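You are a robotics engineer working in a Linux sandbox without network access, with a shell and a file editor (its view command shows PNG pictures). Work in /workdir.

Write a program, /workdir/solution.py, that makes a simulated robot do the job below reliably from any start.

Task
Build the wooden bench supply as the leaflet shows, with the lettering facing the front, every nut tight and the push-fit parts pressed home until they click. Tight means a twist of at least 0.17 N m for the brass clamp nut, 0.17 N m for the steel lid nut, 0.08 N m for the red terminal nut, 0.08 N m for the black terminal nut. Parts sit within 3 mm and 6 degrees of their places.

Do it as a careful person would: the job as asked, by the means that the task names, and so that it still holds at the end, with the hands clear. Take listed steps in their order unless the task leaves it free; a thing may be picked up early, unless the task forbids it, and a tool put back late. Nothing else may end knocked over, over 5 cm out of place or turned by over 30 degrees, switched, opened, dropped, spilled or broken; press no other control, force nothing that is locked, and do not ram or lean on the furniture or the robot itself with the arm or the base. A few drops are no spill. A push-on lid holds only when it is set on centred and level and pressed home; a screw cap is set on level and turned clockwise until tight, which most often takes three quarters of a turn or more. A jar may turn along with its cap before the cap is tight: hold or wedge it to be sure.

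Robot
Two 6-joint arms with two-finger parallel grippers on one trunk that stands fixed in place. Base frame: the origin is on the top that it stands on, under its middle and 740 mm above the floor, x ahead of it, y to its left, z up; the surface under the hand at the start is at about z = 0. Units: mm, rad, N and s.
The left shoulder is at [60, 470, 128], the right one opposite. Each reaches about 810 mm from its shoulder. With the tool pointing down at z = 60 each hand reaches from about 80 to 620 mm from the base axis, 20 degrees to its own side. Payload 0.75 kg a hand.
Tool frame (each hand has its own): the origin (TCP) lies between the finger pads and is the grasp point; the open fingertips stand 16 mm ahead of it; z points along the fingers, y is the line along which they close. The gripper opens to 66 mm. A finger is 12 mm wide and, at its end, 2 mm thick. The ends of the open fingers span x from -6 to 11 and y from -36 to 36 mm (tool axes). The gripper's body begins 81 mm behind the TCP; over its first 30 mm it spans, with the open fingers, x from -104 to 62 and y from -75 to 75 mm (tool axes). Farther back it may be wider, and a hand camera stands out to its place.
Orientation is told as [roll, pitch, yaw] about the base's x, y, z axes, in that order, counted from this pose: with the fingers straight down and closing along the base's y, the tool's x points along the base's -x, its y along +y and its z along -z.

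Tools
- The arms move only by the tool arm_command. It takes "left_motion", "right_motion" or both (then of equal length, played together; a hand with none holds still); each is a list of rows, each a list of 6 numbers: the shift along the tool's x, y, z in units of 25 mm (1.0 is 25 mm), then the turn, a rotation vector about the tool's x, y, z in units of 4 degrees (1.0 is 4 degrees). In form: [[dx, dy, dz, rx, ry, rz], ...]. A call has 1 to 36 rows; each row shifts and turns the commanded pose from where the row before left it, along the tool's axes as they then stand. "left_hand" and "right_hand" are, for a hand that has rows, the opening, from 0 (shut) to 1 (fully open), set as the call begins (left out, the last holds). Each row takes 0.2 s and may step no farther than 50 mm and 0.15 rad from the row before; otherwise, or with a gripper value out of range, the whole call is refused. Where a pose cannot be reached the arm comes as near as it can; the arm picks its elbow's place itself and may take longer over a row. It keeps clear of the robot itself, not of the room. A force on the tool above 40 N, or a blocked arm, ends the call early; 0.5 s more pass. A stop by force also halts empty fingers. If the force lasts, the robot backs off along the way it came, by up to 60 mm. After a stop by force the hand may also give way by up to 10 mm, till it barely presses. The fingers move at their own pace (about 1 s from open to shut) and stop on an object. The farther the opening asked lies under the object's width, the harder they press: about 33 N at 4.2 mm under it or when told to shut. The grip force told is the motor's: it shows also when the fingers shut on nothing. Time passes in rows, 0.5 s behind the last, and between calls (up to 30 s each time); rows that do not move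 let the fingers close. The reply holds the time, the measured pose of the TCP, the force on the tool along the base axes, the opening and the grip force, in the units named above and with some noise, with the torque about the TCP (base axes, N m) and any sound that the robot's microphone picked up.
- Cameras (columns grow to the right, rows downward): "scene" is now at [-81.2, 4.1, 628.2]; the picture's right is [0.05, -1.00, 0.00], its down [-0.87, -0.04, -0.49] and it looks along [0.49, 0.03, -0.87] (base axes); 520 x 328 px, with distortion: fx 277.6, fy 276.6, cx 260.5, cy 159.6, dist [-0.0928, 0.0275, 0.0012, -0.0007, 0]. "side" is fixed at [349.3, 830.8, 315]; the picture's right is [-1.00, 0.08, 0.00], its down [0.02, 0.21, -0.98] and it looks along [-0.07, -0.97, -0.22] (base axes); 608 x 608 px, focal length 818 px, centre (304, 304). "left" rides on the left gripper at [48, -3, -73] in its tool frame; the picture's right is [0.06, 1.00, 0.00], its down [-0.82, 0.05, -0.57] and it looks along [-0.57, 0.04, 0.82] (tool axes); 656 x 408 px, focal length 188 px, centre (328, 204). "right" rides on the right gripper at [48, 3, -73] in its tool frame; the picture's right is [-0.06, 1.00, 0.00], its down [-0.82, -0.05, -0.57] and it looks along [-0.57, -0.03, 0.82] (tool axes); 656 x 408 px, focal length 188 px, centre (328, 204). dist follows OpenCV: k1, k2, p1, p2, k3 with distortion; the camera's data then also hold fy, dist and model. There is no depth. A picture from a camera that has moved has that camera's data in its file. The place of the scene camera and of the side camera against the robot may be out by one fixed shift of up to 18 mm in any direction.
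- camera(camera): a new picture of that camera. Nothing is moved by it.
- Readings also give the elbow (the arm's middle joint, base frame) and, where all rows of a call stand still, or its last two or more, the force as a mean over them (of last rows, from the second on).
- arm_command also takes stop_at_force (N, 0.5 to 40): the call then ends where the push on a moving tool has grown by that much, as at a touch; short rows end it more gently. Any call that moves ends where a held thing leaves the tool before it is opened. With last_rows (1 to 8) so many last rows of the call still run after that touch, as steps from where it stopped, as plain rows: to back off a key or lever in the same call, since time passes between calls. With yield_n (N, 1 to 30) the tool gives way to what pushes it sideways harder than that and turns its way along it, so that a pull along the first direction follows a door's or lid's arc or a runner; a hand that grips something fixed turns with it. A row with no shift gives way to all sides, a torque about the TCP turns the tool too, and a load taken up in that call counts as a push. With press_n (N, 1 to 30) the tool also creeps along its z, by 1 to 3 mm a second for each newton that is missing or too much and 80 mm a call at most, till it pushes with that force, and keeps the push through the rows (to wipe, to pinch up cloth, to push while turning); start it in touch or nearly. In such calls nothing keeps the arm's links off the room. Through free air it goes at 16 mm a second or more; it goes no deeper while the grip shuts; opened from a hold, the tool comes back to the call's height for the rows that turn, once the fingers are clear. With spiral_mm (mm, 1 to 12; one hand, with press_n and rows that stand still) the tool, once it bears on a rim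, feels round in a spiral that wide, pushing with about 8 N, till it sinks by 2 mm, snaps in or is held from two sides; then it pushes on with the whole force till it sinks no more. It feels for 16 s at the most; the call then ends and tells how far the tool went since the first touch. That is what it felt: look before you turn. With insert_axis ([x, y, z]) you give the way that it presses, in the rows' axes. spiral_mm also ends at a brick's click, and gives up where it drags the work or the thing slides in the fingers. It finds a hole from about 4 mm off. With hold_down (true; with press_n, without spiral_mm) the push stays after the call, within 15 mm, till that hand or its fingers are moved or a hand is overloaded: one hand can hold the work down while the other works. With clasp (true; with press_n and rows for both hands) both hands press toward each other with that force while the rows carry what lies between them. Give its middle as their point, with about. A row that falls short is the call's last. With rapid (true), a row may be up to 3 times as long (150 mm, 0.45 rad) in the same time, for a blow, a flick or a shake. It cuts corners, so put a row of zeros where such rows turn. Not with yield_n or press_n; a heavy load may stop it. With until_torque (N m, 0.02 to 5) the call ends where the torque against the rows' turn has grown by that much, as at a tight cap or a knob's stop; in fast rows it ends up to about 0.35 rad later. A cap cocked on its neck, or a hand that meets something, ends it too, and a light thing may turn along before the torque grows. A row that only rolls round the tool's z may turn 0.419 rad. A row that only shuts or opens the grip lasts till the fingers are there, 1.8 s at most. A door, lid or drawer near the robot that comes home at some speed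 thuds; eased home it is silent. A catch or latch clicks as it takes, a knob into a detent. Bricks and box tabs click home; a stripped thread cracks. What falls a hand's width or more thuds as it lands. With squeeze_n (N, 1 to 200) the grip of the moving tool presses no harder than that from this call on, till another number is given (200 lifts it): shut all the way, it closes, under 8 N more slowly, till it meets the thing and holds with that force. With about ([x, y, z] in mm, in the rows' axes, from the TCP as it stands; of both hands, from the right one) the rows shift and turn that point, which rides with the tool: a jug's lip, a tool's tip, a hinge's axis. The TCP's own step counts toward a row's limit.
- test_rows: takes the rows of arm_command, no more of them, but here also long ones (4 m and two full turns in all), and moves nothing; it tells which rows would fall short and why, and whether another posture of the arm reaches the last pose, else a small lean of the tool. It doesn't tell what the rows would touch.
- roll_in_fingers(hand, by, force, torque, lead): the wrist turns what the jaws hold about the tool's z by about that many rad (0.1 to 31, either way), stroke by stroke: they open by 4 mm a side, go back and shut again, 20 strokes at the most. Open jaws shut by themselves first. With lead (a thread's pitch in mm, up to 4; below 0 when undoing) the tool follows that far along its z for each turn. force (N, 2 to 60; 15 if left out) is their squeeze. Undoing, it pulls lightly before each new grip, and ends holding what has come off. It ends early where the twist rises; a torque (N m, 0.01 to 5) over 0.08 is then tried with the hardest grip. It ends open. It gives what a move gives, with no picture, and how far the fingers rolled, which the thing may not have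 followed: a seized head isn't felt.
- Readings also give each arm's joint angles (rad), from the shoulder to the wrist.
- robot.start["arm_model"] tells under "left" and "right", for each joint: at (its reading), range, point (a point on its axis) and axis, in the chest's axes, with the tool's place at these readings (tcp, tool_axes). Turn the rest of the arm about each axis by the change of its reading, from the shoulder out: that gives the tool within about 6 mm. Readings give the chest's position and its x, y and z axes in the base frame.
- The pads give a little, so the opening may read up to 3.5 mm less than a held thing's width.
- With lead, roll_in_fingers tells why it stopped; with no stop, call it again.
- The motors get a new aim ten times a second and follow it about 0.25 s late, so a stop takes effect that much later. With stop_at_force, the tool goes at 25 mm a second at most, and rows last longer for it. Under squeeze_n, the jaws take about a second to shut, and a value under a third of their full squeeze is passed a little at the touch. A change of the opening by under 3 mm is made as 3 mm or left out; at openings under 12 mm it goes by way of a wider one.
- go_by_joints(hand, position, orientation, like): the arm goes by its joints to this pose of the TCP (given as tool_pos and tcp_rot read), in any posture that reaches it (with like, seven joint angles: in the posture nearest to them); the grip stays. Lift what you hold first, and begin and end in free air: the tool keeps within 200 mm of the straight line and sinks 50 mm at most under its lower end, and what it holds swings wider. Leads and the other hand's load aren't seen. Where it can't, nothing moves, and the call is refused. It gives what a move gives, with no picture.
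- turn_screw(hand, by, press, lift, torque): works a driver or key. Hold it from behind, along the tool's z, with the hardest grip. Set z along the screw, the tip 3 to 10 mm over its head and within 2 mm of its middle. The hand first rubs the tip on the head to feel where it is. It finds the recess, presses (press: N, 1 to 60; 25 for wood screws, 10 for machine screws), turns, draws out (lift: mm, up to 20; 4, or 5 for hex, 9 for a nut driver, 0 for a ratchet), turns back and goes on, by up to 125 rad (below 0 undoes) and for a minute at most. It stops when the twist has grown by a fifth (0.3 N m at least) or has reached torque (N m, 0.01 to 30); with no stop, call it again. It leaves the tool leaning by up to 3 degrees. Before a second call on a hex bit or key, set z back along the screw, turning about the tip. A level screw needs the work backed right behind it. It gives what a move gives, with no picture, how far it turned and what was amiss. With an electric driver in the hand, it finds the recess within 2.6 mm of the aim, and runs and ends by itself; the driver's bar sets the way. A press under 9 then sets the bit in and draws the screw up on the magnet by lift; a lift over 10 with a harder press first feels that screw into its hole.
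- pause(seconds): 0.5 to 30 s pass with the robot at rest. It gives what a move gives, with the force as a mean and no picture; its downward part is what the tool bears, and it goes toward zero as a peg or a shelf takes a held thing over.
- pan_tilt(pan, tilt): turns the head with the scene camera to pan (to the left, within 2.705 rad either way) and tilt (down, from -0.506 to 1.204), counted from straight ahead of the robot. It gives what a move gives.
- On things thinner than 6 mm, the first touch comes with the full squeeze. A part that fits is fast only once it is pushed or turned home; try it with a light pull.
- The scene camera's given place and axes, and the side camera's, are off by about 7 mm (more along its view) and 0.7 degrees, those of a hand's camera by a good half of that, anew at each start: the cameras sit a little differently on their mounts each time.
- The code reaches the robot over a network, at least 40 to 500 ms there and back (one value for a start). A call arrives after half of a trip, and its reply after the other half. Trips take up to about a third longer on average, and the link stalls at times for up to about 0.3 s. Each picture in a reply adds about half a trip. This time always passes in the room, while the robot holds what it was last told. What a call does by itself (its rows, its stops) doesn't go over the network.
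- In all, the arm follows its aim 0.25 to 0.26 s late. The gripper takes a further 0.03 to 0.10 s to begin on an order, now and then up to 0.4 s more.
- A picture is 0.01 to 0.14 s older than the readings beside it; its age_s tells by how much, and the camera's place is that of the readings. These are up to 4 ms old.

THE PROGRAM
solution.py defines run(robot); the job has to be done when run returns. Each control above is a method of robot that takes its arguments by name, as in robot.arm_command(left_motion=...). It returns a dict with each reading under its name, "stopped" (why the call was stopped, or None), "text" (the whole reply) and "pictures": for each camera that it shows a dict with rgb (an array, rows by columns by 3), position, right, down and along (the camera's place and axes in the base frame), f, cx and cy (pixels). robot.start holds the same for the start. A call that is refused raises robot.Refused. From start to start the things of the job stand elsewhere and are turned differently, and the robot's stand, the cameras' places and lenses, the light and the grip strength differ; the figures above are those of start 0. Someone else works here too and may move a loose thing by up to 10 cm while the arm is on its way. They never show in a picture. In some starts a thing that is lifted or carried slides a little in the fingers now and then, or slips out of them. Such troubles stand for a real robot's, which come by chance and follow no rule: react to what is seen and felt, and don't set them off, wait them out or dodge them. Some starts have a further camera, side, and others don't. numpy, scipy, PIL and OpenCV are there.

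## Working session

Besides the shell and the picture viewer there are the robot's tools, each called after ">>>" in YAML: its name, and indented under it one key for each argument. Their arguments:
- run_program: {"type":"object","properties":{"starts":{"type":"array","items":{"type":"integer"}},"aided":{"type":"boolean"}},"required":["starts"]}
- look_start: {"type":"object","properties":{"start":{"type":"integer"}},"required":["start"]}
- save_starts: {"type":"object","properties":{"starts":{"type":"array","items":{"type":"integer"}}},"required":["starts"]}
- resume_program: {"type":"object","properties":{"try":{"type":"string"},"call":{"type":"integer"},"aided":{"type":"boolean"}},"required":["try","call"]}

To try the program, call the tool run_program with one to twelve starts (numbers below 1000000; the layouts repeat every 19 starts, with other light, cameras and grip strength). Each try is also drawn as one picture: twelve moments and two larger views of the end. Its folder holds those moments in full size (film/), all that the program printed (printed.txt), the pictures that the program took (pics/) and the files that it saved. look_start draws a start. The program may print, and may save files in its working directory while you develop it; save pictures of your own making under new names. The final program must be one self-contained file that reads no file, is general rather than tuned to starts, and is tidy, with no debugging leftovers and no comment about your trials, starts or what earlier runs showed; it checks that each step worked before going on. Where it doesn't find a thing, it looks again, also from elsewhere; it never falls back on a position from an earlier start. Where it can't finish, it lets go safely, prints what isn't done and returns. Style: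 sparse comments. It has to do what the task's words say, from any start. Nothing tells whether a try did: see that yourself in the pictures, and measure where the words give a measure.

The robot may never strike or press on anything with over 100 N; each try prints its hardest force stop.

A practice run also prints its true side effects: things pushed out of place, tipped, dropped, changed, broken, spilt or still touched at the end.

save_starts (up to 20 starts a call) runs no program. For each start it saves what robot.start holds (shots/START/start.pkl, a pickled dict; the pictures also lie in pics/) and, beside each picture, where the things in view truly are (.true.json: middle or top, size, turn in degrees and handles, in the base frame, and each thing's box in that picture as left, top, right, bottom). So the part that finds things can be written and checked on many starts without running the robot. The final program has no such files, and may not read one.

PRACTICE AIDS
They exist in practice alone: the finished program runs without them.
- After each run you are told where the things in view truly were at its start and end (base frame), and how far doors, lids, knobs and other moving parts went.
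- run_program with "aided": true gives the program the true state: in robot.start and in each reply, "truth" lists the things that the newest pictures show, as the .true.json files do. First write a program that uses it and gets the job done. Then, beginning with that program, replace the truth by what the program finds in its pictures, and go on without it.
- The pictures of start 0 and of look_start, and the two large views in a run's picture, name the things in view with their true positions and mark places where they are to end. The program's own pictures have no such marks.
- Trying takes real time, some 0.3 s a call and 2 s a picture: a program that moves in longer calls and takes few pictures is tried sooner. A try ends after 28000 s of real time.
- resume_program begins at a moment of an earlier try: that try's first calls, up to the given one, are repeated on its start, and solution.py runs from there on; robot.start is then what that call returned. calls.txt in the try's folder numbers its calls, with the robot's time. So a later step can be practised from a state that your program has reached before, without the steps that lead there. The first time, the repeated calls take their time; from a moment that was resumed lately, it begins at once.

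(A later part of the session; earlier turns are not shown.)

```bash
cd /workdir; ls; wc -l src/*; cat src/m_seat.py
```

```text
__pycache__
an1.py
an2.py
an3.py
ba0.py
build.py
cal.py
cal0.py
cols.py
cols2.py
dall.sh
data.py
det.py
dev.py
e1.py
e10.py
e11.py
e2.py
e3.py
e4.py
e5.py
e6.py
e7.py
e8.py
e9.py
ed.py
fing0.py
fing1.py
fitall.py
fitcase.py
fitcase2.py
geo.py
jl.py
lint.py
m_old.txt
mont.py
nt.sh
off.py
pall.sh
pic.py
pics
plan_all.py
plot.py
rc.py
rd.py
rd2.py
rec.py
res.sh
runs
shots
show.py
sk.py
solution.py
src
src_ctx10
src_ctx11
src_ctx5
src_ctx6
src_ctx7
src_ctx8
src_ctx9
src_old
start0
t.py
t2.py
tools_truth.py
tq.py
tq2.py
tq3.py
tq4.py
tq5.py
tq6.py
up.py
v
xdev.py
xlib.py
xskill.py
    82 src/a_base.py
    93 src/b_kin.py
   110 src/c_shape.py
   196 src/d_view.py
   152 src/e_models.py
   146 src/f_find.py
   237 src/g_arm.py
   113 src/h_calib.py
   147 src/i_kit.py
   112 src/j_world.py
   116 src/j_zfind.py
   261 src/k_plan.py
   317 src/l_hands.py
   239 src/m_seat.py
   110 src/n_job.py
  2431 total
# ---------------------------------------------------------------- seating and fixing parts

PROBES = [(0, 0), (0, 0), *circle(0, 0, 1.4, 6), (0, 0), *circle(0, 0, 2.6, 9)]
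EFFORTS = [(2, 0), (4, 0), (5, 1.2), (8, 2), (11, 2)]
PITCH, STROKES = 1.0, 26


class Assembly(Hands):
    """Bringing a held part onto its seat and fixing it there."""

    def observe(self, arm):
        view = arm.look()
        self.check_hold(arm, view, pushed=True)
        self.track(arm.held.host, [view], 1.5, search=False)
        if arm.held.thin:
            self.watch(arm)

    def watch(self, arm):
        """Has the other hand see from the side how a panel hangs over the case."""
        part, case, watcher = arm.held, self.world.case, self.other(arm)
        if watcher.parked:
            post = self.planner.lookout(watcher, arm)
            if not post:
                return
            watcher.grip(66)
            with contextlib.suppress(Trouble):
                self.go(watcher, *post)
        view = watcher.look()
        view.hide([watcher.bulk[0], *arm.bulk])
        others = [*self.world.near(case.middle, 200, case, *self.world.members[0]), (part.shape, part.pose)]
        fit = Fit(self.world.work(), [view], case.pose, belief((3, 3, 2), (0.5, 0.5, 1)), others)
        if fit.score > 0.25:
            view.pose, view.tool = case.pose @ inv(fit.pose) @ view.pose, arm.pose
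            self.check_hold(arm, view)

    @staticmethod
    def seat_pose(arm):
        """The tool's pose at which the held part sits on its seat."""
        return arm.held.seated @ inv(arm.held.local)

    def present(self, arm):
        """Brings the held part over its seat, with a first look at the work from a safe height."""
        part = arm.held
        self.park(self.other(arm))
        part.turn, = self.planner.seating(arm, part, arm.hold)[1] or (part.turn,)
        rise, views = part.entry + 16, []
        safe = self.world.case.top - apply(part.seated, part.shape.corners)[:, 2].min()
        for height in (safe, rise) if safe > rise + 20 else (rise,):
            for view in self.look_beside(arm, self.seat_pose(arm), height):
                self.check_hold(arm, view)
                views.append(view)
            if views:
                self.track(self.world.case, views)
        views.append(self.look_down(arm, self.seat_pose(arm), rise))
        self.check_hold(arm, views[-1])
        self.track(part.host, views[-3 if part.name == 'lid' else -2:], search=len(views) == 1)
        if part.thin:
            self.watch(arm)

    def engage(self, arm):
        """Feels the held part into the mouth of its seat."""
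        part = self.link.awaited = arm.held
        deep = part.entry - part.lead
        arm.line(raised(self.seat_pose(arm), part.entry + 9), 4.0)
        for k, probe in enumerate(PROBES):
            arm.close_in(shift(*probe, part.entry) @ self.seat_pose(arm), part.local[:3, 3], 3.0, 0.6, 7)
            arm.dip(np.clip(part.height - max(deep, part.entry - 2.5), 1, 9), 2)
            for mm, newtons, wiggle in ((0.5, 2.5, 2.5), (2, 5, 0), (2, 6, 2))[:3 if k % 3 == 1 else 2]:
                if part.height > deep and not part.fast:
                    arm.dip(mm, newtons, wiggle)
            if part.height < max(part.entry - 1.5, part.inside + 1) or k % 3 == 0:
                self.observe(arm)
            if part.engaged and not part.entered and part.height < part.entry - 1.2:
                arm.dip(2, 8, 1.5)
                self.observe(arm)
            if part.entered:
                return
            arm.dip(-5)
        raise Trouble(f'the {part.name} would not go in')

    def lower(self, arm):
        """Takes an engaged part down its guide, and eases it on where it sticks."""
        part, stalls = arm.held, 0
        for _ in range(30):
            before = part.height
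            if before < part.drop + 1.0 or stalls == len(EFFORTS):
                break
            if before > part.drop + 7 and stalls < 2:
                arm.line(raised(self.seat_pose(arm), max(before - 8, part.drop + 4)), 3.0, free=False)
                stalls = 1
            else:
                arm.dip(min(before - part.drop, 6), *EFFORTS[stalls])
            stalls = 0 if before - part.height > 4 else stalls + 1
            if stalls == 3 and part.height > part.drop + 4:
                self.observe(arm)
                T = raised(self.seat_pose(arm), part.height)
                if part.misfit(part.pose)[0] > 2:
                    arm.dip(-3)
                    arm.close_in(T, part.local[:3, 3], 1.0, 0.7, 5)
                else:
                    arm.line(raised(T, 1), 3.0, free=False)
        if part.thin or not part.entered:
            self.observe(arm)

    @staticmethod
    def push(arm, part, travel, most):
        """Pushes harder and harder, until the part clicks, the fingers slide or the force is at its limit."""
        for newtons, wiggle in ((5, 0), (10, 0), (13, 1), (18, 0), (23, 0), (27, 0), (31, 0), (36, 0), (42, 0), (50, 0)):
            if part.fast or arm.get('ft_force')[2] > most or travel() < -2:
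                break
            if not arm.dip(np.clip(travel(), 0, 2 if newtons > 5 else 8), newtons, wiggle):
                break

    def let_go(self, arm):
        part = arm.held
        self.release(arm, part.host)
        part.pose = raised(part.seated, 0 if part.fast else max(part.height, 0))
        arm.lift(max(part.top - arm.pose[2, 3] + 24, 30))

    def press(self, part, most):
        """Presses a part down with the fingertips; returns the arm that did it."""
        options = [(g.cost + reach_cost(arm.hand, part.pose @ g.pose), arm, g) for arm in self.arms for g in press_grips(part)]
        plan = cheapest(options, lambda arm, g: self.planner.crowding(part, part.pose, g, g.width))[1]
        if not plan:
            raise Trouble(f'the {part.name} cannot be pressed')
        arm, grip = plan
        self.inspect(part, self.approach(arm, part, grip))
        arm.grip(grip.width)
        arm.line(raised(part.pose @ grip.pose, 8), 6.0)
        arm.close_in(part.pose @ grip.pose, within=0.8, tries=4)
        bottom = (part.seated @ grip.pose)[2, 3] - 3.5
        self.push(arm, part, lambda: max(arm.pose[2, 3] - bottom, 0), most)
        arm.relax()
        arm.lift(30)
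        return arm

    def inspect(self, part, views):
        """Sees how a part lies on its seat."""
        case, covers = self.world.case, part.name == 'lid'
        if covers:
            seen = self.fit(part, views, belief((6, 6, 3), 3), part.pose, spans=(12, 6, 3)).pose
            case.pose = shift(*seen[:2, 3], case.pose[2, 3]) @ spin(Z, heading(seen[:3, 0]))
        self.track(part.host, views, 2.0, search=not covers)
        prior = belief((1.5, 1.5, 3), (2, 2, 0.1 if part.turns is ANY_TURN else 2))
        guesses = [raised(part.seated, z) for z in {3, round(part.height), *range(0, int(part.entry), 6)}]
        fit = max((self.fit(part, views, prior, g, spans=(6, 3, 2)) for g in guesses), key=lambda f: f.score)
        part.pose = fit.pose
        if fit.score < 0.08 or not part.engaged:
            part.lose()
            raise Trouble(f'the {part.name} is not on its seat')
        return fit

    def seen_home(self, arm, part, mm, degrees):
        arm.grip(66)
        self.inspect(part, [arm.look(), *self.look_beside(arm, arm.pose, 0)])
        _, high, turned = part.misfit(part.pose)
        return high < mm and turned < degrees

    def secure(self, part):
        """Presses a part that was let go, until it is heard or seen to be home."""
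        for most, mm in ((12 + 4 * part.thin, 2.0), (20 + 4 * part.thin, 2.6)) if part.way == 'set' else ((29, None), (37, 1.5)):
            arm = self.press(part, most)
            if part.fast or mm and self.seen_home(arm, part, mm, 4.5):
                return
        raise Trouble(f'the {part.name} did not go home')

    def nut_height(self, arm, nut):
        """Looks at a nut that stands free on its stud."""
        view = arm.look()
        self.track(nut.host, [view], 2.0)
        guesses = [nut.pose, *(raised(nut.seated, z) for z in np.arange(0, nut.entry + 2, 2))]
        fits = [self.fit(nut, [view], belief((0.4, 0.4, 2.5), 0.3), g, spans=(4, 2)) for g in guesses]
        nut.pose = max(fits, key=lambda f: f.score - 0.005 * abs(nut.misfit(f.pose)[1] - nut.height)).pose
        height = nut.height
        nut.pose = raised(nut.seated, max(height, 0))
        return height

    def screw(self, arm, nut):
        """Runs an engaged nut down stroke by stroke, until it resists on its seat in three grips running."""
        height, grip = nut.height, arm.hold
        askew = gap6(inv(grip.pose), nut.local)
        centred = norm(askew[:2]) < 1.3 and tilt_of(nut.pose[:3, 2], -arm.pose[:3, 2]) < 4
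        for k in range(STROKES):
            start = arm.rolled
            try:
                if k > 2 and height > nut.drop - 0.8 and not nut.twists:
                    arm.dip(0.5, 4, 1.5, gap=0)
                twist = centred and self.stroke(arm, nut, height)
            finally:
                height -= PITCH * (arm.rolled - start) / (2 * np.pi)
                nut.attach(nut.host, raised(nut.seat, max(height, 0)))
                arm.held = None
            centred, nut.twists = True, [*nut.twists, twist] if twist else []
            arm.relax()
            if twist:
                arm.grip(grip.width + 8)
                if len(nut.twists) > 2 and max(nut.twists) > nut.torque and height < 4:
                    return arm.lift(30)
            arm.roll(-ROLL, gap=grip.width + 8)
            height = self.nut_height(arm, nut)
            self.regrip(arm, nut, grip)
        raise Trouble(f'the {nut.name} did not come tight')

    def regrip(self, arm, nut, grip):
        T = nut.pose @ grip.pose
        T = T @ spin(Z, heading(T[:3, :3].T @ arm.pose[:3, 0]))
        if norm(gap6(arm.pose @ shift(z=12), T @ shift(z=12))[:3] * (1, 1, 0.5)) > 0.9 or tilt_of(T[:3, 2], arm.pose[:3, 2]) > 2:
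            arm.close_in(T, within=0.5, tries=3)
        arm.held = nut
        nut.attach(arm)

    def stroke(self, arm, nut, height):
        """Turns a nut, slowly where it may meet its seat; returns the twist that it bore there, if any."""
        free = not nut.twists
        arm.dip(0.5 * free, 5 * free, gap=0)
        if free:
            quick = min(arm.rolled + (height - 1.6) / PITCH * 2 * np.pi, ROLL)
            free = arm.roll(max(quick, arm.rolled + 0.1), 0.2, still=2, until_torque=0.12)
            if free and height > 2.1:
                arm.drags.append(arm.twist)
        drag = np.median(arm.drags or [0.11])
        while arm.rolled < ROLL - 0.35 and nut.misfit(nut.pose)[0] < 3:
            twist = (not free or arm.twist > drag + 0.07) and self.tighten(arm, nut, drag)
            if twist:
                return twist
            free = arm.roll(min(arm.rolled + 1, ROLL), 0.06, until_torque=0.07)
        return 0.0

    @staticmethod
    def tighten(arm, nut, drag):
        """Twists on without pushing, even as the fingers slip; returns the most that the nut bore, if it held out."""
        arm.relax()
        twists = []
        while len(twists) < 6 and arm.rolled < ROLL:
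            arm.roll(arm.rolled + 0.06 + 0.6 * nut.torque, 0.08, still=2)
            twists.append(arm.twist - drag)
            if twists[-1] > 1.5 * nut.torque + 0.02 or len(twists) > 1 and max(twists[-2:]) < 0.045:
                break
        return max(twists) if twists and np.mean(twists[-3:]) > 0.5 * nut.torque + 0.025 else 0.0
```

```bash
cd /workdir; cat src/n_job.py
```

```text
# ---------------------------------------------------------------- the job

ATTEMPTS = 7


class Job(Assembly):
    def prepare(self):
        world = self.world
        world.case.pose, views = calibrate(self.link, self.arms, world.case.shape)
        world.case_start = world.case.pose
        views += self.survey()
        for arm in self.arms:
            own = [view for view in views if view.arm is arm]
            gains = white_balance(own)
            arm.gains = arm.gains * gains
            for view in own:
                view.balance(gains)
        ELBOW_OUT['right'] = max(ELBOW_OUT['right'], wall_distance(views) - 560)
        world.add_fixture('leaflet', leaflet_solids(Mosaic(views, 0)))
        Finder(world, views).find_all()

    def fit_part(self, part, afresh):
        """Takes a part from wherever it is to its seat and fixes it there; afresh, it is first drawn out of that seat."""
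        if part.local is None:
            self.find(part)
        resumed = part.engaged and not isinstance(part.parent, Arm) and (part.way == 'screw' or not afresh)
        if resumed:
            part.turn = min(part.turns, key=lambda turn: abs(wrap(heading((inv(part.host.pose) @ part.pose)[:3, 0]) - turn)))
            if part.way == 'push':
                return self.secure(part)
        plan = resumed and self.planner.direct(part)[1]
        if plan:
            arm, grip = plan
            self.inspect(part, self.approach(arm, part, grip))
            self.pick(arm, part, grip)
        else:
            if not any(arm.held for arm in self.arms):
                self.slide_case()
            arm = self.take(part)
            self.present(arm)
            self.engage(arm)
        if part.way == 'push':
            self.push(arm, part, lambda: part.height, 24)
            if not part.fast:
                self.observe(arm)
        else:
            self.lower(arm)
        if not (part.entered or part.engaged and part.way == 'screw'):
            raise Trouble(f'the {part.name} stood beside its place')
        if part.way == 'screw':
            return self.screw(arm, part)
        self.park(self.other(arm))
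        self.let_go(arm)
        if not (part.fast or part.way == 'set' and not part.thin and self.seen_home(arm, part, 1.8, 2.4)):
            self.secure(part)

    def back_off(self):
        """Leaves in its seat whatever has got there, and lifts the hands clear."""
        for arm in self.arms:
            with contextlib.suppress(Trouble):
                if arm.held is self.world.case:
                    self.release(arm)
                elif arm.held and (arm.held.entered or arm.held.engaged and arm.held.way == 'screw'):
                    self.let_go(arm)
                elif not arm.parked:
                    arm.relax()
                    if not arm.held:
                        arm.grip(arm.gap + 8)
                    arm.lift(np.clip(200 - arm.pose[2, 3], 0, 45))

    def install(self, part):
        """Fits a part, and tries again from whatever state a mishap leaves."""
        for attempt in range(ATTEMPTS):
            try:
                if attempt % 3 == 2 and isinstance(part.parent, Arm):
                    self.stow(part.parent)
                self.fit_part(part, attempt % 3 == 0)
                break
            except Trouble as trouble:
                print(f'While fitting the {part.name}: {trouble}.')
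                self.back_off()
            if part.fast:
                break
        else:
            raise Trouble(f'the {part.name} could not be fitted')
        part.attach(part.host, part.seat @ spin(Z, part.turn))
        part.done, self.link.awaited = True, None

    def finish(self):
        """Lays down what the hands still hold and takes them clear."""
        self.back_off()
        for arm in self.arms:
            with contextlib.suppress(Trouble):
                if arm.held:
                    self.stow(arm)
                self.park(arm)
        left = [part.name for part in self.world.parts if not part.done]
        print('Not done: ' + ', '.join(left) + '.' if left else 'The bench supply is built.')


def run(robot):
    job = Job(robot)
    try:
        job.prepare()
        for part in job.world.parts:
            job.install(part)
    except Trouble as trouble:
        print(f'Stopped: {trouble}.')
    finally:
        job.finish()
```

```bash
cd /workdir; cat src/l_hands.py
```

```text
# ---------------------------------------------------------------- handling parts

SURVEY = [(150, 60, 0), (300, 60, 0), (430, 60, 0), (430, 220, 0), (430, 380, 0), (290, 380, 0), (290, 220, 0),
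          (150, 220, 0), (200, 330, 90), (160, 160, 150)]
BESIDE = [(-40, 45), (-40, -45), (-55, 0), (-25, 70), (-25, -70), (55, 0)]
WIDE = [(0, 105), (0, -105), (40, 90), (40, -90)]
SLIDES = [(0, 3, 0), (0, 7, 0), (0, -4, 0), (4, 0, 0), (-4, 0, 0), (0, 1, 10), (0, 1, -10), (0, 2, 22), (0, 2, -22)]


class Hands:
    """Looking at parts, taking them and letting them go."""

    def __init__(self, robot):
        self.link, self.world = Link(robot), World()
        self.arms = [Arm(self.link, hand) for hand in SIDE]
        self.planner = Planner(self.world, self.arms)

    def other(self, arm):
        return self.arms[1 - self.arms.index(arm)]

    def go(self, arm, goal):
        if not arm.move(*self.world.route(arm, goal, self.other(arm).bulk)):
            raise Trouble(f'the {arm.hand} arm was stopped on its way')

    def park(self, arm):
        if not arm.parked:
            self.go(arm, home(arm.hand))

    def views_from(self, arm, places):
        """Views from high over some (x, y, yaw)."""
        views = []
        self.park(self.other(arm))
        arm.grip(66)
        for x, y, yaw in places:
            T = within_reach(arm.hand, tool((x, y, 165), yaw, -10))
            if slack(arm.hand, T) > 0 and self.world.room(arm, T, self.world.placed()) > MARGIN:
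                self.go(arm, T)
                views.append(arm.look())
        return views

    def survey(self):
        return [view for arm in self.arms for s in [SIDE[arm.hand]]
                for view in self.views_from(arm, [(x, -s * y, s * yaw) for x, y, yaw in SURVEY])]

    def views_around(self, point):
        """Views by the nearer free hand of the surroundings of a point."""
        arm = min((arm for arm in self.arms if not arm.held), key=lambda arm: norm(point - shoulder(arm.hand)))
        places = np.array([(-60, 70), (-60, -70), (50, -70), (50, 70), (0, 0)]) + point[:2]
        return self.views_from(arm, [(x, y, 0) for x, y in np.clip(places, (130, -400), (440, 400))])

    def find(self, part):
        """Looks for a part near where it was last, then all over the table."""
        if part.last_seen is not None:
            point = apply(part.last_seen, part.shape.middle)
            Finder(self.world, self.views_around(point), square(point, 190)).find(part)
        if part.local is None:
            finder = Finder(self.world, self.survey())
            finder.find(part)
            if part.local is None:
                for other in self.world.alike(part):
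                    if other.parent is None:
                        other.lose()
                finder.find_all()
        if part.local is None:
            raise Trouble(f'the {part.name} was not found')

    def find_case(self):
        case, work = self.world.case, self.world.work()
        views = self.views_around(case.middle)
        yaws = heading(case.pose[:3, 0]) + np.arange(-48, 49, 6)
        guesses = [T for _, T in Mosaic(views, 40, square(case.middle, 240), 3.0).search(work, np.eye(4), yaws, 4)]
        prior = belief((20, 20, 1.5), (0.5, 0.5, 15))
        fit = max((Fit(work, views, T, prior, (), (16, 10, 6, 3, 2), spacing=4) for T in [case.pose, *guesses]), key=lambda f: f.score)
        if fit.score > 0.22:
            case.pose = fit.pose

    def look_beside(self, arm, T, rise):
        """Views from beside a working pose; from farther out if the hand holds something large."""
        views, obstacles = [], self.world.placed()
        places, count = (WIDE, 2) if arm.held and arm.held.shape.radius > 100 else (BESIDE, 1)
        flat = lean(T[:3, 2], -Z) @ T[:3, :3]
        for more, aside in itertools.product((15, 45, 80), places):
            eye = frame(T[:3, 3] + flat[:, :2] @ aside + Z * (rise + more), T)
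            if len(views) < count and slack(arm.hand, eye) > 0 and self.world.room(arm, eye, obstacles) > MARGIN:
                self.go(arm, eye)
                views.append(arm.look())
        return views

    def look_down(self, arm, T, rise):
        self.go(arm, within_reach(arm.hand, raised(T, rise)))
        return arm.look()

    def fit(self, thing, views, prior, anchor, guess=None, spans=(8, 4, 2)):
        others = self.world.near(apply(anchor, thing.shape.middle), thing.shape.radius + 80, thing)
        return Fit(thing.shape, views, anchor if guess is None else guess, prior, others, spans, anchor)

    def measure(self, part, views):
        """Refines the poses of a loose part and its neighbours; tells whether it is still there."""
        finder = Finder(self.world, views)
        for neighbour in self.world.loose(part, 35.0):
            score, T = finder.judge(neighbour, neighbour.pose)
            if score > FOUND:
                neighbour.pose = T
        score, T = finder.polish(part, *finder.judge(part, part.pose))
        if score > 0.8 * FOUND:
            part.pose = T
        return score > 0.8 * FOUND

    def track(self, host, views, mm=3.0, search=True):
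        """Moves the case, with all that is on it, to where the views show it, and above all one of its members."""
        case, work = self.world.case, self.world.work()
        others = self.world.near(case.middle, 200, case, *self.world.members[0])
        level = shift(*case.pose[:2, 3]) @ spin(Z, heading(case.pose[:3, 0]))
        fit = Fit(work, views, case.pose, belief((mm, mm, 1.5), (0.5, 0.5, mm / 1.5)), others, (6, 3, 2), level, 3.5)
        pivot = shift(*views[-1].tool[:3, 3])
        for reach, turn in ((7, 7), (16, 14), (28, 22)):
            if fit.score > 0.3 or not search:
                break
            guesses = [shift(*rot(Z * k * np.pi / 3) @ X * reach) @ level for k in range(6)]
            guesses += [pivot @ spin(Z, turn * k) @ inv(pivot) @ level for k in SIDES]
            prior = belief((20, 20, 1.5), (0.5, 0.5, 15))
            fit = max(fit, *(Fit(work, views, g, prior, others, (16, 10, 6, 3, 2), spacing=4) for g in guesses), key=lambda f: f.score)
        if fit.score > 0.2 and fit.count > 60:
            case.pose = fit.pose
        elif search:
            self.find_case()
            raise Trouble('the case was not seen where it had been')
        if host is not case:
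            case.pose = self.fit(host, views, belief(0.8, 0.4), host.pose, spans=(3, 2)).pose @ inv(host.local)
        return fit

    def clear_height(self, arm, part, T):
        """How far above a working pose the open hand is clear of everything."""
        top, obstacles = part.top - apply(T, (0, 0, 16.5))[2], self.world.placed()
        return next((h for h in top + np.arange(20, 80, 10) if self.world.room(arm, raised(T, h), obstacles) > 7), top + 80)

    def approach(self, arm, part, grip):
        """Brings the open hand over a grip and returns the views on the way."""
        self.park(self.other(arm))
        arm.grip(66)
        T = part.pose @ grip.pose
        rise = self.clear_height(arm, part, T)
        return self.look_beside(arm, T, rise) + [self.look_down(arm, T, rise)]

    def fetch(self, part, arm, grip, leeway):
        """Lifts a loose part; tells whether it lay as it should for this grip, within some leeway in the grip's cost."""
        cost = self.planner.pick_cost(part, grip)
        if not self.measure(part, self.approach(arm, part, grip)):
            part.lose()
            return False
        if self.planner.pick_cost(part, grip) > cost + leeway or reach_cost(arm.hand, part.pose @ grip.pose) == np.inf:
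            return False
        self.pick(arm, part, grip)
        arm.lift(25 + part.engaged * (part.entry - part.height), 5.0)
        self.check_hold(arm, arm.look())
        return True

    def pick(self, arm, part, grip):
        part.last_seen, T = part.pose, part.pose @ grip.pose
        arm.grip(grip.opening)
        arm.line(raised(T, max(part.top - apply(T, (0, 0, 16.5))[2] + 5, 9)), 6.0)
        arm.line(raised(T, 8), 4.0)
        arm.close_in(T, within=0.6, tries=7)
        if apply(T, (0, 0, 16.5))[2] < 1.2:
            arm.dip(1.5, 1.5)
        if norm(gap6(arm.pose, T)[:3]) > 6:
            self.planner.failed.append(T)
            raise Trouble(f'the hand did not get to the {part.name}')
        self.clasp(arm, part, grip)

    def clasp(self, arm, part, grip):
        """Shuts the fingers, which centre the part between them."""
        gap = arm.grip(0)
        if not max(grip.width - 4.5, 0.5) < gap < grip.width + 2.5:
            self.planner.failed.append(part.pose @ grip.pose)
            arm.grip(grip.opening)
            raise Trouble(f'the {part.name} did not come between the fingers')
        arm.held, arm.width, arm.hold = part, grip.width, grip
        part.attach(arm)
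        point = apply(part.local, grip.point)
        squared = frame(point * (1, 0, 1), lean(part.local[:3, :3] @ grip.pose[:3, 1], Y))
        part.local = squared @ shift(*-point) @ part.local

    def check_hold(self, arm, view, pushed=False):
        """Refines how a part lies in the fingers, where it may have slid; a panel seen edge on does not show that."""
        part, T, edge_on = arm.held, view.tool @ arm.held.local, arm.held.thin and view.arm is arm
        tilt = 1.0 if part.way == 'screw' else 2.5
        spreads = ((0.05, 0.25, 0.05), (0.6, 0.05, 0.6)) if edge_on else ((1.5, 0.25, 1.0 + pushed), (0.6, tilt, 0.6))
        prior = belief(*spreads, view.tool, apply(view.tool, (0, 0, 12)) - T[:3, 3])
        others = self.world.near(T[:3, 3], part.shape.radius + 80)
        fit, still = (Fit(part.shape, [view], T, prior * k, others) for k in (1, 400))
        slides = [view.tool @ shift(x, 0, 12 + z) @ spin(Y, turn) @ shift(z=-12) @ part.local for x, z, turn in SLIDES if not edge_on]

        def merit(f):
            return f.score * min(f.count / max(still.count, 1), 1) - 0.003 * norm(gap6(T, f.pose)[3:]) / DEG

        slid = max([fit, *(Fit(part.shape, [view], guess, prior, others) for guess in slides)], key=merit)
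        trust = 1 if merit(fit) > 1.15 * still.score + 0.03 else min(fit.score / 0.45, 1) ** 2
        if merit(slid) > 1.15 * max(merit(fit), still.score) + 0.03:
            fit, trust = slid, 1
        part.local = nudge(part.local, trust * gap6(part.local, inv(view.tool) @ fit.pose))
        if part.name == 'capacitor':
            part.local = part.local @ spin(Z, stripe_turn(view, view.tool @ part.local))
        view.hide([(fingers(view.gap), view.tool), (part.shape, view.tool @ part.local)])
        return fit

    def release(self, arm, parent=None, spare=9):
        part = arm.held
        arm.relax()
        part.attach(parent)
        arm.held = None
        arm.grip(arm.width + spare)

    def put_down(self, arm, Q):
        part = arm.held
        self.check_hold(arm, self.look_down(arm, Q @ inv(part.local), 30))
        T = Q @ inv(part.local)
        arm.line(raised(T, 10), 4.0)
        arm.close_in(T, apply(part.local, part.shape.middle), 2.0, 1.5, 3)
        arm.dip(5, 2)
        if arm.pose[2, 3] > T[2, 3] + 12:
            raise Trouble(f'the {part.name} did not get down to the table')
        self.release(arm)
        part.pose = part.nearest_rest(part.pose) if part.rests else Q
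        arm.lift(30)

    def stow(self, arm):
        plan = self.planner.resting(arm)
        if not plan:
            raise Trouble(f'no place was found for the {arm.held.name}')
        self.park(self.other(arm))
        self.put_down(arm, *plan)

    def meet(self, giver, part, taken, H):
        """Brings a carried part to pose H and grips it there with the other hand too."""
        taker = self.other(giver)
        self.go(giver, H @ inv(part.local))
        self.check_hold(giver, giver.look())
        taker.grip(taken.opening)
        self.go(taker, backed(part.pose @ taken.pose, 50))
        P, held, others = part.pose, part.local, [(fingers(round(giver.gap)), giver.pose)]
        for back in (20, 0):
            view = taker.look()
            fit = max((Fit(part.shape, [view], shift(*d) @ P, belief(3, 1.5), others, anchor=P)
                       for d in 4 * np.array([0 * X, X, -X, Y, -Y, Z, -Z])), key=lambda f: f.score)
            P = fit.pose
            taker.line(backed(P @ taken.pose, back), 4.0)
        taker.settle(P @ taken.pose)
        part.pose = P
        try:
            self.clasp(taker, part, taken)
        except Trouble:
            part.local = held
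            taker.line(backed(taker.pose, 50), 6.0)
            raise
        return taker

    def hand_over(self, giver, given, taken, H):
        taker = self.meet(giver, giver.held, taken, H)
        giver.held = None
        giver.relax()
        giver.grip(given.opening)
        giver.line(backed(giver.pose, 50), 6.0)
        self.park(giver)
        self.check_hold(taker, taker.look())

    def take(self, part):
        """Gets a part into a hand with a grip that can seat it, by way of the other hand or the table if need be."""
        planner = self.planner
        if not planner.finals(part, 1):
            raise Trouble(f'the seat of the {part.name} is out of reach')
        for leeway in range(2, 32, 3):
            for arm in sorted(self.arms, key=lambda arm: arm.held is part):
                if arm.held is part and arm.hold in seat_grips(part):
                    return arm
                passing = arm.held is part and planner.handover(part, (arm, arm.hold))
                if passing:
                    self.hand_over(*passing)
                    return self.other(arm)
                if arm.held:
                    self.stow(arm)
            if part.local is None:
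                self.find(part)
            blockers = self.world.covers(part)
            direct = not blockers and planner.direct(part)[1]
            passing = not blockers and not direct and part.low and planner.handover(part)
            if direct or passing:
                self.fetch(part, *(direct or passing[:2]), leeway)
            else:
                self.rearrange(part, blockers, leeway)
        raise Trouble(f'the {part.name} could not be taken')

    def rearrange(self, part, blockers, leeway):
        """Lays a part down anew, or else what is in its way."""
        moved, plan = part, not blockers and part.rests and self.planner.closer(part)[1]
        for blocker in blockers or self.world.loose(part, 40.0):
            if not plan and blocker.rests:
                moved, plan = blocker, self.planner.aside(blocker)[1]
        part.shuffles += 1
        if not plan or part.shuffles > 8:
            part.lose()
            raise Trouble(f'the {part.name} did not come free' if plan else f'no grip was found for the {part.name}')
        if self.fetch(moved, *plan[:2], leeway):
            self.put_down(plan[0], plan[2])

    def slide_case(self):
        """Draws the case closer if its nuts would be out of easy reach."""
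        case, plan = self.world.case, self.planner.case_move()
        if plan:
            arm, grip, goal = plan
            self.track(case, self.approach(arm, case, grip))
            self.pick(arm, case, grip)
            arm.line(goal @ inv(case.local), 3.0, free=False)
            self.release(arm)
            arm.lift(50)
            arm.grip(66)
            self.track(case, [arm.look()], 5.0)
```

```bash
cd /workdir; cat src/g_arm.py src/i_kit.py
```

```text
# ---------------------------------------------------------------- driving an arm

STIFFNESS = 200000.0


class Trouble(Exception):
    """A step did not work out."""


class Link:
    """The robot and its newest readings."""

    def __init__(self, robot):
        self.robot, self.reply, self.awaited = robot, robot.start, None

    def ask(self, control, **arguments):
        """Calls a control, and marks the awaited part as fast if it is heard to click."""
        try:
            reply = getattr(self.robot, control)(**arguments)
        except self.robot.Refused as error:
            raise Trouble(f'{control} was refused: {error}')
        if self.awaited and any(sound in reply['text'] for sound in ('click', 'snap')):
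            self.awaited.fast = True
        return reply

    def call(self, control, **arguments):
        self.reply = self.ask(control, **arguments)
        return self.reply

    def picture(self, camera):
        return self.ask('camera', camera=camera)['pictures'][camera]


class Arm:
    """One arm. Its poses are true ones: the readings plus the calibrated joint offsets."""

    def __init__(self, link, hand):
        self.link, self.hand = link, hand
        self.offsets, self.mount, self.gains = np.zeros(6), np.eye(4), np.ones(3)
        self.camera = inv(self.read_pose()) @ View(link.reply['pictures'][hand]).pose
        self.aim, self.held, self.hold, self.width = self.reading(), None, None, 0.0
        self.drags = []

    def get(self, name):
        return np.array(self.link.reply[f'{self.hand}_{name}'])

    def read_pose(self):
        return frame(self.get('tool_pos'), Rotation.from_euler('xyz', self.get('tcp_rot')).as_matrix() @ DOWN)

    def reading(self):
        q = joints(self.hand, self.read_pose())
        return np.delete(self.get('joint angles'), 2) if q is None else q

    @property
    def q(self):
        return self.reading() + self.offsets

    @property
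    def pose(self):
        return forward(self.hand, self.q)

    @property
    def gap(self):
        return self.width if self.held else float(self.get('finger_gap'))

    @property
    def parked(self):
        return norm(gap6(self.pose, home(self.hand))[:3]) < 30

    @property
    def bulk(self):
        return [(fingers(round(self.gap)), self.pose), (gripper_body(), self.pose)]

    def friction(self, q):
        """How far each motor's aim must lead before the joint follows; at the shoulder it grows with the load."""
        reach = UPPER * np.sin(q[1] + CRANK) + FORE / 2 * np.sin(q[1] + q[2])
        return np.array([4.0, 2.8 + 0.024 * abs(reach), 4.0, 2.0, 1.5, 4.0]) / 1000

    def solve(self, T):
        if slack(self.hand, T) < -0.2:
            raise Trouble(f'the {self.hand} arm cannot reach {T[:3, 3].round()}')
        return joints(self.hand, T)

    def send(self, rows, aim, **options):
        """One call of the arm; tells whether nothing stopped it, and raises Trouble if the held part is gone."""
        reply = self.link.call('arm_command', **{f'{self.hand}_motion': np.array(rows).tolist()}, **options)
        stopped = reply['stopped'] or 'out of reach' in reply['text']
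        self.aim = self.reading() if stopped else aim
        if self.held and self.get('finger_gap') < max(0.8 * self.width - 3, 0.5):
            part, self.held = self.held, None
            part.lose()
            raise Trouble(f'the {part.name} slipped out of the fingers')
        return not stopped

    def play(self, aims, **options):
        """Sends the motors through some joint aims, one row each; tells whether nothing stopped them."""
        aims = np.clip(aims, JOINT_LOW + 0.01, JOINT_HIGH - 0.01)
        aims = [q for a, b in zip([self.aim, *aims], aims) for q in self.leg(a, b, 48.0, 0.145)]
        for k in range(0, len(aims), 36):
            chain = [self.aim, *aims[k:k + 36]]
            poses = [forward(self.hand, q) for q in chain]
            steps = [inv(A) @ B for A, B in zip(poses, poses[1:])]
            if not self.send([[*(D[:3, 3] / 25), *(rotvec(D) / (4 * DEG))] for D in steps], chain[-1], **options):
                return False
        return True

    def follow(self, path, free=True, **options):
        """Takes the joints along a path, with each aim ahead by the joint's friction."""
        last, lead, aims = self.q, self.aim - self.reading(), []
        way, friction = np.zeros(6), self.friction(path[-1])
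        for q in path:
            moves = np.abs(q - last) > 0.0005 + 0.1 * friction
            way, last = np.where(moves, np.sign(q - last), way), np.where(moves, q, last)
            aims.append(last - self.offsets + np.where(way == 0, lead, way * friction))
        done = self.play(aims + aims[-1:], **options)
        if done and free:
            lead = self.aim - self.reading()
            self.aim -= np.where(way == 0, lead - np.clip(lead, -friction, friction), 0.8 * (lead - way * friction))
        return done

    def leg(self, start, goal, mm, rad):
        """Joint angles from start to goal, in steps that shift and turn the tool by no more than this."""
        count, excess = 1, 1.0
        while excess >= 1:
            count = int(np.ceil(count * excess))
            path = np.linspace(start, goal, count + 1)
            frames = [forward(self.hand, q) for q in path]
            steps = np.array([gap6(A, B) for A, B in zip(frames, frames[1:])])
            excess = max(norm(steps[:, :3], axis=1).max() / mm, norm(steps[:, 3:], axis=1).max() / rad,
                         np.abs(path[1] - path[0]).max() / (1.2 * rad)) + 1e-6
        return list(path[1:])

    def joint_path(self, poses, pace):
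        goals = [self.solve(T) for T in poses]
        return [q for a, b in zip([self.q, *goals], goals) for q in self.leg(a, b, pace, 0.12)]

    def move(self, *poses, pace=36.0, **options):
        """Goes through some poses, resting at each so that no corner is cut."""
        goals, path = [self.solve(T) for T in poses], []
        for a, b in zip([self.q, *goals], goals):
            path += [a, a][:len(path)] + self.leg(a, b, pace, 0.12)
        return self.follow(path, **options)

    def line(self, T, pace=8.0, **options):
        start = self.pose
        way = gap6(start, T)
        count = int(max(norm(way[:3]) / pace, norm(way[3:]) / 0.1)) + 1
        return self.follow([self.solve(nudge(start, way * (k + 1) / count)) for k in range(count)], **options)

    def lift(self, mm, pace=6.0):
        self.line(within_reach(self.hand, raised(self.pose, mm), OVERSTRETCHED), pace)

    def settle(self, T, within=0.9):
        for _ in range(4):
            if norm(gap6(self.pose @ shift(z=12), T @ shift(z=12))[:3]) > within:
                self.follow([self.solve(T)])

    def fine_step(self, T, point):
        """The step of the shoulder and the wrist that brings a point of the tool and its heading to pose T."""
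        spot, q, which = shift(*point), self.q, [1, 3, 4, 5]
        for _ in range(2):
            here, J = forward(self.hand, q), jacobian(self.hand, q)[:, which]
            J = np.r_[J[:3] + np.cross(J[3:].T, here[:3, :3] @ point).T, J[5:]]
            q[which] += np.linalg.solve(J, gap6(here @ spot, T @ spot)[[0, 1, 2, 5]])
        return q - self.q, -1 / J[2, 0]

    def close_in(self, T, point=(0, 0, 12), above=0.0, within=0.4, tries=6):
        """Comes down to some height over a pose, on the arc along which the shoulder alone reaches it."""
        q = self.solve(T)
        per_mm = self.fine_step(T, point)[1] * np.eye(6)[1]
        for _ in range(3):
            self.follow(self.leg(self.q, q - per_mm * (above + 5), 4.0, 0.1))
            if np.abs(self.fine_step(T, point)[0][3:5]).max() < 0.015:
                break
        for k in range(tries):
            step = self.fine_step(T, point)[0] - per_mm * above
            aside, high = 215 * norm(step[3:5]), step[1] / per_mm[1]
            if aside < within * (1 + 0.1 * k) and -1.2 < high < 0.8:
                break
            step[1] *= not -1.2 < high < 0.8
            self.follow([self.q + step])
        return 215 * norm(self.fine_step(T, point)[0][3:5])

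    def dip(self, mm, newtons=0.0, wiggle=0.0, gap=None):
        """Lowers the tool by the shoulder alone, and on by what makes it push, while the wrist circles and twists by some mm."""
        J = jacobian(self.hand, self.q)
        lever = -J[2, 1]
        step = np.eye(6)[1] * (mm / lever + newtons * lever / STIFFNESS)
        path = [self.q + step * k for k in np.linspace(0, 1, min(int(abs(step[1] * lever) / 2), 6) + 2)[1:]]
        for k in range(1, 22 * (wiggle > 0)):
            size = wiggle * min(k / 11, 1, (21 - k) / 3)
            aside = np.linalg.solve(J[:2, 3:5], size * np.array([np.cos(k * 0.9), np.sin(k * 0.9)]))
            path.append(self.q + step + np.r_[0, 0, 0, aside, 0.02 * size * np.sin(k * 1.3)])
        if gap is None:
            return self.follow(path, free=False)
        return self.follow([self.q] + path, free=False, **{f'{self.hand}_hand': gap / 66})

    def relax(self):
        """Takes back whatever the motors push with."""
        rest = 0.3 * self.friction(self.q)
        self.play([self.reading() + np.clip(self.aim - self.reading(), -rest, rest)] * 2)

    def roll(self, to, pace=0.4, gap=None, still=0, **options):
        """Sets the grip, then turns the last joint alone to a clockwise angle; tells whether nothing stopped it."""
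        way = to - SIDE[self.hand] * self.aim[5]
        count = min(int(abs(way) / pace) + 1, 32)
        rows = [[0, 0, 0, 0, 0, way / count / (4 * DEG)]] * count
        rows += [[0] * 6] * still
        if gap is not None:
            rows, options[f'{self.hand}_hand'] = [[0] * 6] * 2 + rows, gap / 66
        return self.send(rows, np.r_[self.aim[:5], SIDE[self.hand] * to], **options)

    @property
    def rolled(self):
        return SIDE[self.hand] * self.reading()[5]

    @property
    def twist(self):
        """The clockwise torque that the last joint gives."""
        return -self.get('wrist_torque') @ self.read_pose()[:3, 2]

    def grip(self, gap, **options):
        self.play([self.aim], **{f'{self.hand}_hand': float(np.clip(gap / 66, 0, 1))}, **options)
        return float(self.get('finger_gap'))

    def look(self):
        view = View(self.link.picture(self.hand), self.gains)
        view.arm, view.gap = self, round(self.gap * 2) / 2
        view.reading = joints(self.hand, view.pose @ inv(self.camera))
        return self.locate(view)

    def locate(self, view):
        """Places a view by the present calibration and marks the fingers in it."""
        view.tool = forward(self.hand, view.reading + self.offsets)
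        view.pose = view.tool @ self.mount @ self.camera
        view.hide([(fingers(view.gap), view.tool)])
        return view
# ---------------------------------------------------------------- the parts and their places

ROUND = [rot(Z * a * DEG) @ Y for a in range(0, 180, 15)]
ANY_TURN = range(0, 360, 15)
EITHER_WAY = UPRIGHT, ON_SIDE


class Thing:
    """A shape with a pose that rides on a parent: another thing, an arm, or none for the table.

    rests: the ways in which it may lie, the usual one first; racked: where the rack may hold it.
    A pinch is (point, closing axes, width).
    """

    def __init__(self, name, solids, pinches=(), rests=(UPRIGHT,), racked=None, rolls=False):
        self.name, self.shape = name, Shape(solids, matt=name == 'transformer')
        self.pinches, self.rests, self.racked, self.rolls = pinches, [self.grounded(T) for T in rests], racked, rolls
        self.parent, self.local, self.last_seen = None, None, None
        self.way, self.turns, self.done, self.thin = 'set', (0,), False, False

    @property
    def pose(self):
        return self.local if self.parent is None else self.parent.pose @ self.local

    @pose.setter
    def pose(self, T):
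        self.local = T if self.parent is None else inv(self.parent.pose) @ T

    @property
    def middle(self):
        return apply(self.pose, self.shape.middle)

    @property
    def top(self):
        return apply(self.pose, self.shape.corners)[:, 2].max()

    def grounded(self, T):
        """The pose of like tilt in which the thing lies on the table, over the origin."""
        return shift(*-apply(T, self.shape.middle)[:2], -apply(T, self.shape.corners)[:, 2].min()) @ T

    def nearest_rest(self, T):
        """The pose on the table that is most like T."""
        ups = [rest[2, :3] for rest in self.rests] + [T[2, :3] * (1, 1, 0)] * int(self.rolls and abs(T[2, 2]) < 0.7)
        R = lean(T[:3, :3] @ min(ups, key=lambda up: tilt_of(up, T[2, :3])), Z) @ T[:3, :3]
        return shift(*apply(T, self.shape.middle)[:2]) @ self.grounded(frame(R=R))

    def looks_round(self, T):
        return self.turns is ANY_TURN and abs(T[2, 2]) > 0.9

    def attach(self, parent, local=None):
        self.local = (self.pose if parent is None else inv(parent.pose) @ self.pose) if local is None else local
        self.parent = parent

    def lose(self):
        self.last_seen = self.pose
        self.parent, self.local = None, None


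class Part(Thing):
    """A part with its seat on a host.

    way: how it is fixed; entry: how far above the seat it first meets the host; lead: how much deeper it is surely in;
    turns: the turns that fit; drop: how far above the seat it slides on by itself or meets its thread;
    low: pinches that leave its top free for the other hand; spare: pinches that only serve to carry it.
    """

    def __init__(self, name, solids, host, seat, way, entry, lead, pinches, turns=(0,), low=(), spare=(),
                 torque=0.0, drop=0.0, **more):
        super().__init__(name, solids, pinches, **more)
        self.host, self.seat, self.way, self.entry, self.lead = host, shift(*seat), way, entry, lead
        self.turns, self.turn, self.low, self.spare, self.torque, self.drop = turns, 0, low, spare, torque, drop
        self.thin, self.inside = pinches[0][2] < 4, max(entry - 0.8 * lead, drop + 1.5)
        self.fast, self.twists, self.shuffles = False, [], 0

    @property
    def seated(self):
        return self.host.pose @ self.seat @ spin(Z, self.turn)

    @property
    def height(self):
        return (inv(self.seated) @ self.pose)[2, 3]

    @property
    def lift(self):
        """How far its most raised corner is above its place."""
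        return (apply(inv(self.seated) @ self.pose, self.shape.corners) - self.shape.corners)[:, 2].max()

    def misfit(self, T):
        """How far a pose is beside the seat, above it, and turned from it in degrees."""
        D = inv(self.seated) @ T
        turned = 0 if self.turns is ANY_TURN else min(abs(wrap(heading(D[:3, 0]) + self.turn - a)) for a in self.turns)
        return norm(D[:2, 3]), D[2, 3], max(tilt_of(D[:3, 2]), turned)

    @property
    def engaged(self):
        """Whether the part is in the mouth of its seat or deeper."""
        aside, high, turned = self.misfit(self.pose)
        return aside < 4 and -5 < high < self.inside + self.lead / 2 and turned < 12

    @property
    def entered(self):
        """Whether it is so deep that it stays when let go."""
        return self.fast or self.engaged and self.height < self.inside and self.lift < self.inside + max(0.4 * self.lead, 0.8)


def round_part(name, solids, host, seat, way, entry, lead, *heights, rests=(UPRIGHT, ON_SIDE, UPSIDE_DOWN), **more):
    width = 2 * max(norm(s.low[:, :2], axis=1).mean() for s in solids) - 0.2
    pinches = [((0, 0, height), ROUND, width) for height in heights]
    return Part(name, solids, host, seat, way, entry, lead, pinches, ANY_TURN, rests=rests, rolls=True, **more)


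def panel(name, colour, case, y, slot, **more):
    return Part(name, [box(-69.5, 69.5, -1.5, 1.5, 0, 60, colour)], case, (0, y, 12), 'set', 60, 5,
                [((x, 0, 30), [Y], 3) for x in (0, -20, 20)], low=[((x, 0, 48), [Y], 3) for x in (-45, 45)],
                drop=16, rests=(), racked=shift(0, slot, 6), **more)


def kit():
    """The case and its parts, in the leaflet's order."""
    case = Thing('case', case_solids(), [((70.5 * k, y, 62), [X], 9) for y in (0, -30, 25) for k in SIDES])
    board = Part('board', board_solids(), case, (0, -36, 22.6), 'set', 6, 3, [((0, -11, 8), [X], 9.6), ((0, -11, 10), [Y], 15.4)])
    lid = Part('lid', lid_solids(), case, (0, 0, 78), 'set', 20, 5, [((x, 34.5, 22.5), [Y], 11.5) for x in (0, -10, 10)])
    parts = [
        round_part('transformer', transformer_solids(), case, (0, 42, 13), 'set', 44, 5, 20, rests=EITHER_WAY),
        round_part('disc', disc_solids(), case, (0, 42, 43), 'set', 14, 4, 3, 5.2, drop=3.5, racked=shift(-28, -209, 16)),
        round_part('brass nut', nut_solids(11.65, 4.3, 16, BRASS), case, (0, 42, 47), 'screw', 10, 2, 10.5, torque=0.17, drop=6.5),
        board,
        Part('heat sink', sink_solids(), board, (24, 0, 0), 'push', 5, 3, [((0, 2, 23), [X], 32)],
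             low=[((0, 1, 6), [X], 32)], spare=[((0, 3, 15), [Z], 30)], rests=[spin(X, 103), spin(X, -90)]),
        Part('capacitor', capacitor_solids(), board, (-22, 0, 0), 'push', 5, 3, [((0, 0, 23), ROUND, 22)],
             low=[((0, 0, 6), ROUND, 22)], rests=[ON_SIDE], rolls=True),
        panel('back panel', BLACK, case, 79, 45, turns=(0, 180)),
        panel('front panel', CREAM, case, -79, 0),
        lid,
        *(round_part('lid nut', nut_solids(10.68, 4, 15, STEEL), lid, (54 * k, 62, 0), 'screw', 14.3, 4, 10,
                     torque=0.17, drop=3) for k in SIDES),
        Part('outlet', outlet_solids(), lid, (8, -12, 0), 'push', 12, 4,
             [((0, 0, 6), [Y], 16), ((0, 0, 6), [X], 23.6)], (0, 180), spare=[((0, 3, -2), [Z], 20)],
             rests=[spin(X, 79), UPRIGHT, UPSIDE_DOWN]),
        Part('voltmeter', voltmeter_solids(), lid, (-35.65, -12, 0), 'push', 14, 4, [((0, 0, 6), [Y], 29.8), ((0, 0, 6), [X], 48.6)],
             rests=[UPRIGHT, spin(X, 82), spin(X, -82), UPSIDE_DOWN]),
        Part('switch', switch_solids(), lid, (43.85, -12, 0), 'push', 12, 4, [((0, 0, 6), [Y], 22), ((0, 0, 6), [X], 16)],
             spare=[((3, 0, -1), [Z], 22)], rests=[spin(Y, -82), UPRIGHT, spin(Y, 82)]),
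        *(round_part(name, nut_solids(8.1, 0.1, 13, colour), lid, (x, -58, 9.3), 'screw', 5.2, 1, 9, rests=EITHER_WAY,
                     torque=0.08, drop=5) for name, colour, x in (('red nut', RED, -48), ('black nut', BLACK, -8))),
        round_part('knob', knob_solids(), lid, (44, -58, 2), 'push', 11.5, 2.5, 11)]
    return case, parts
```

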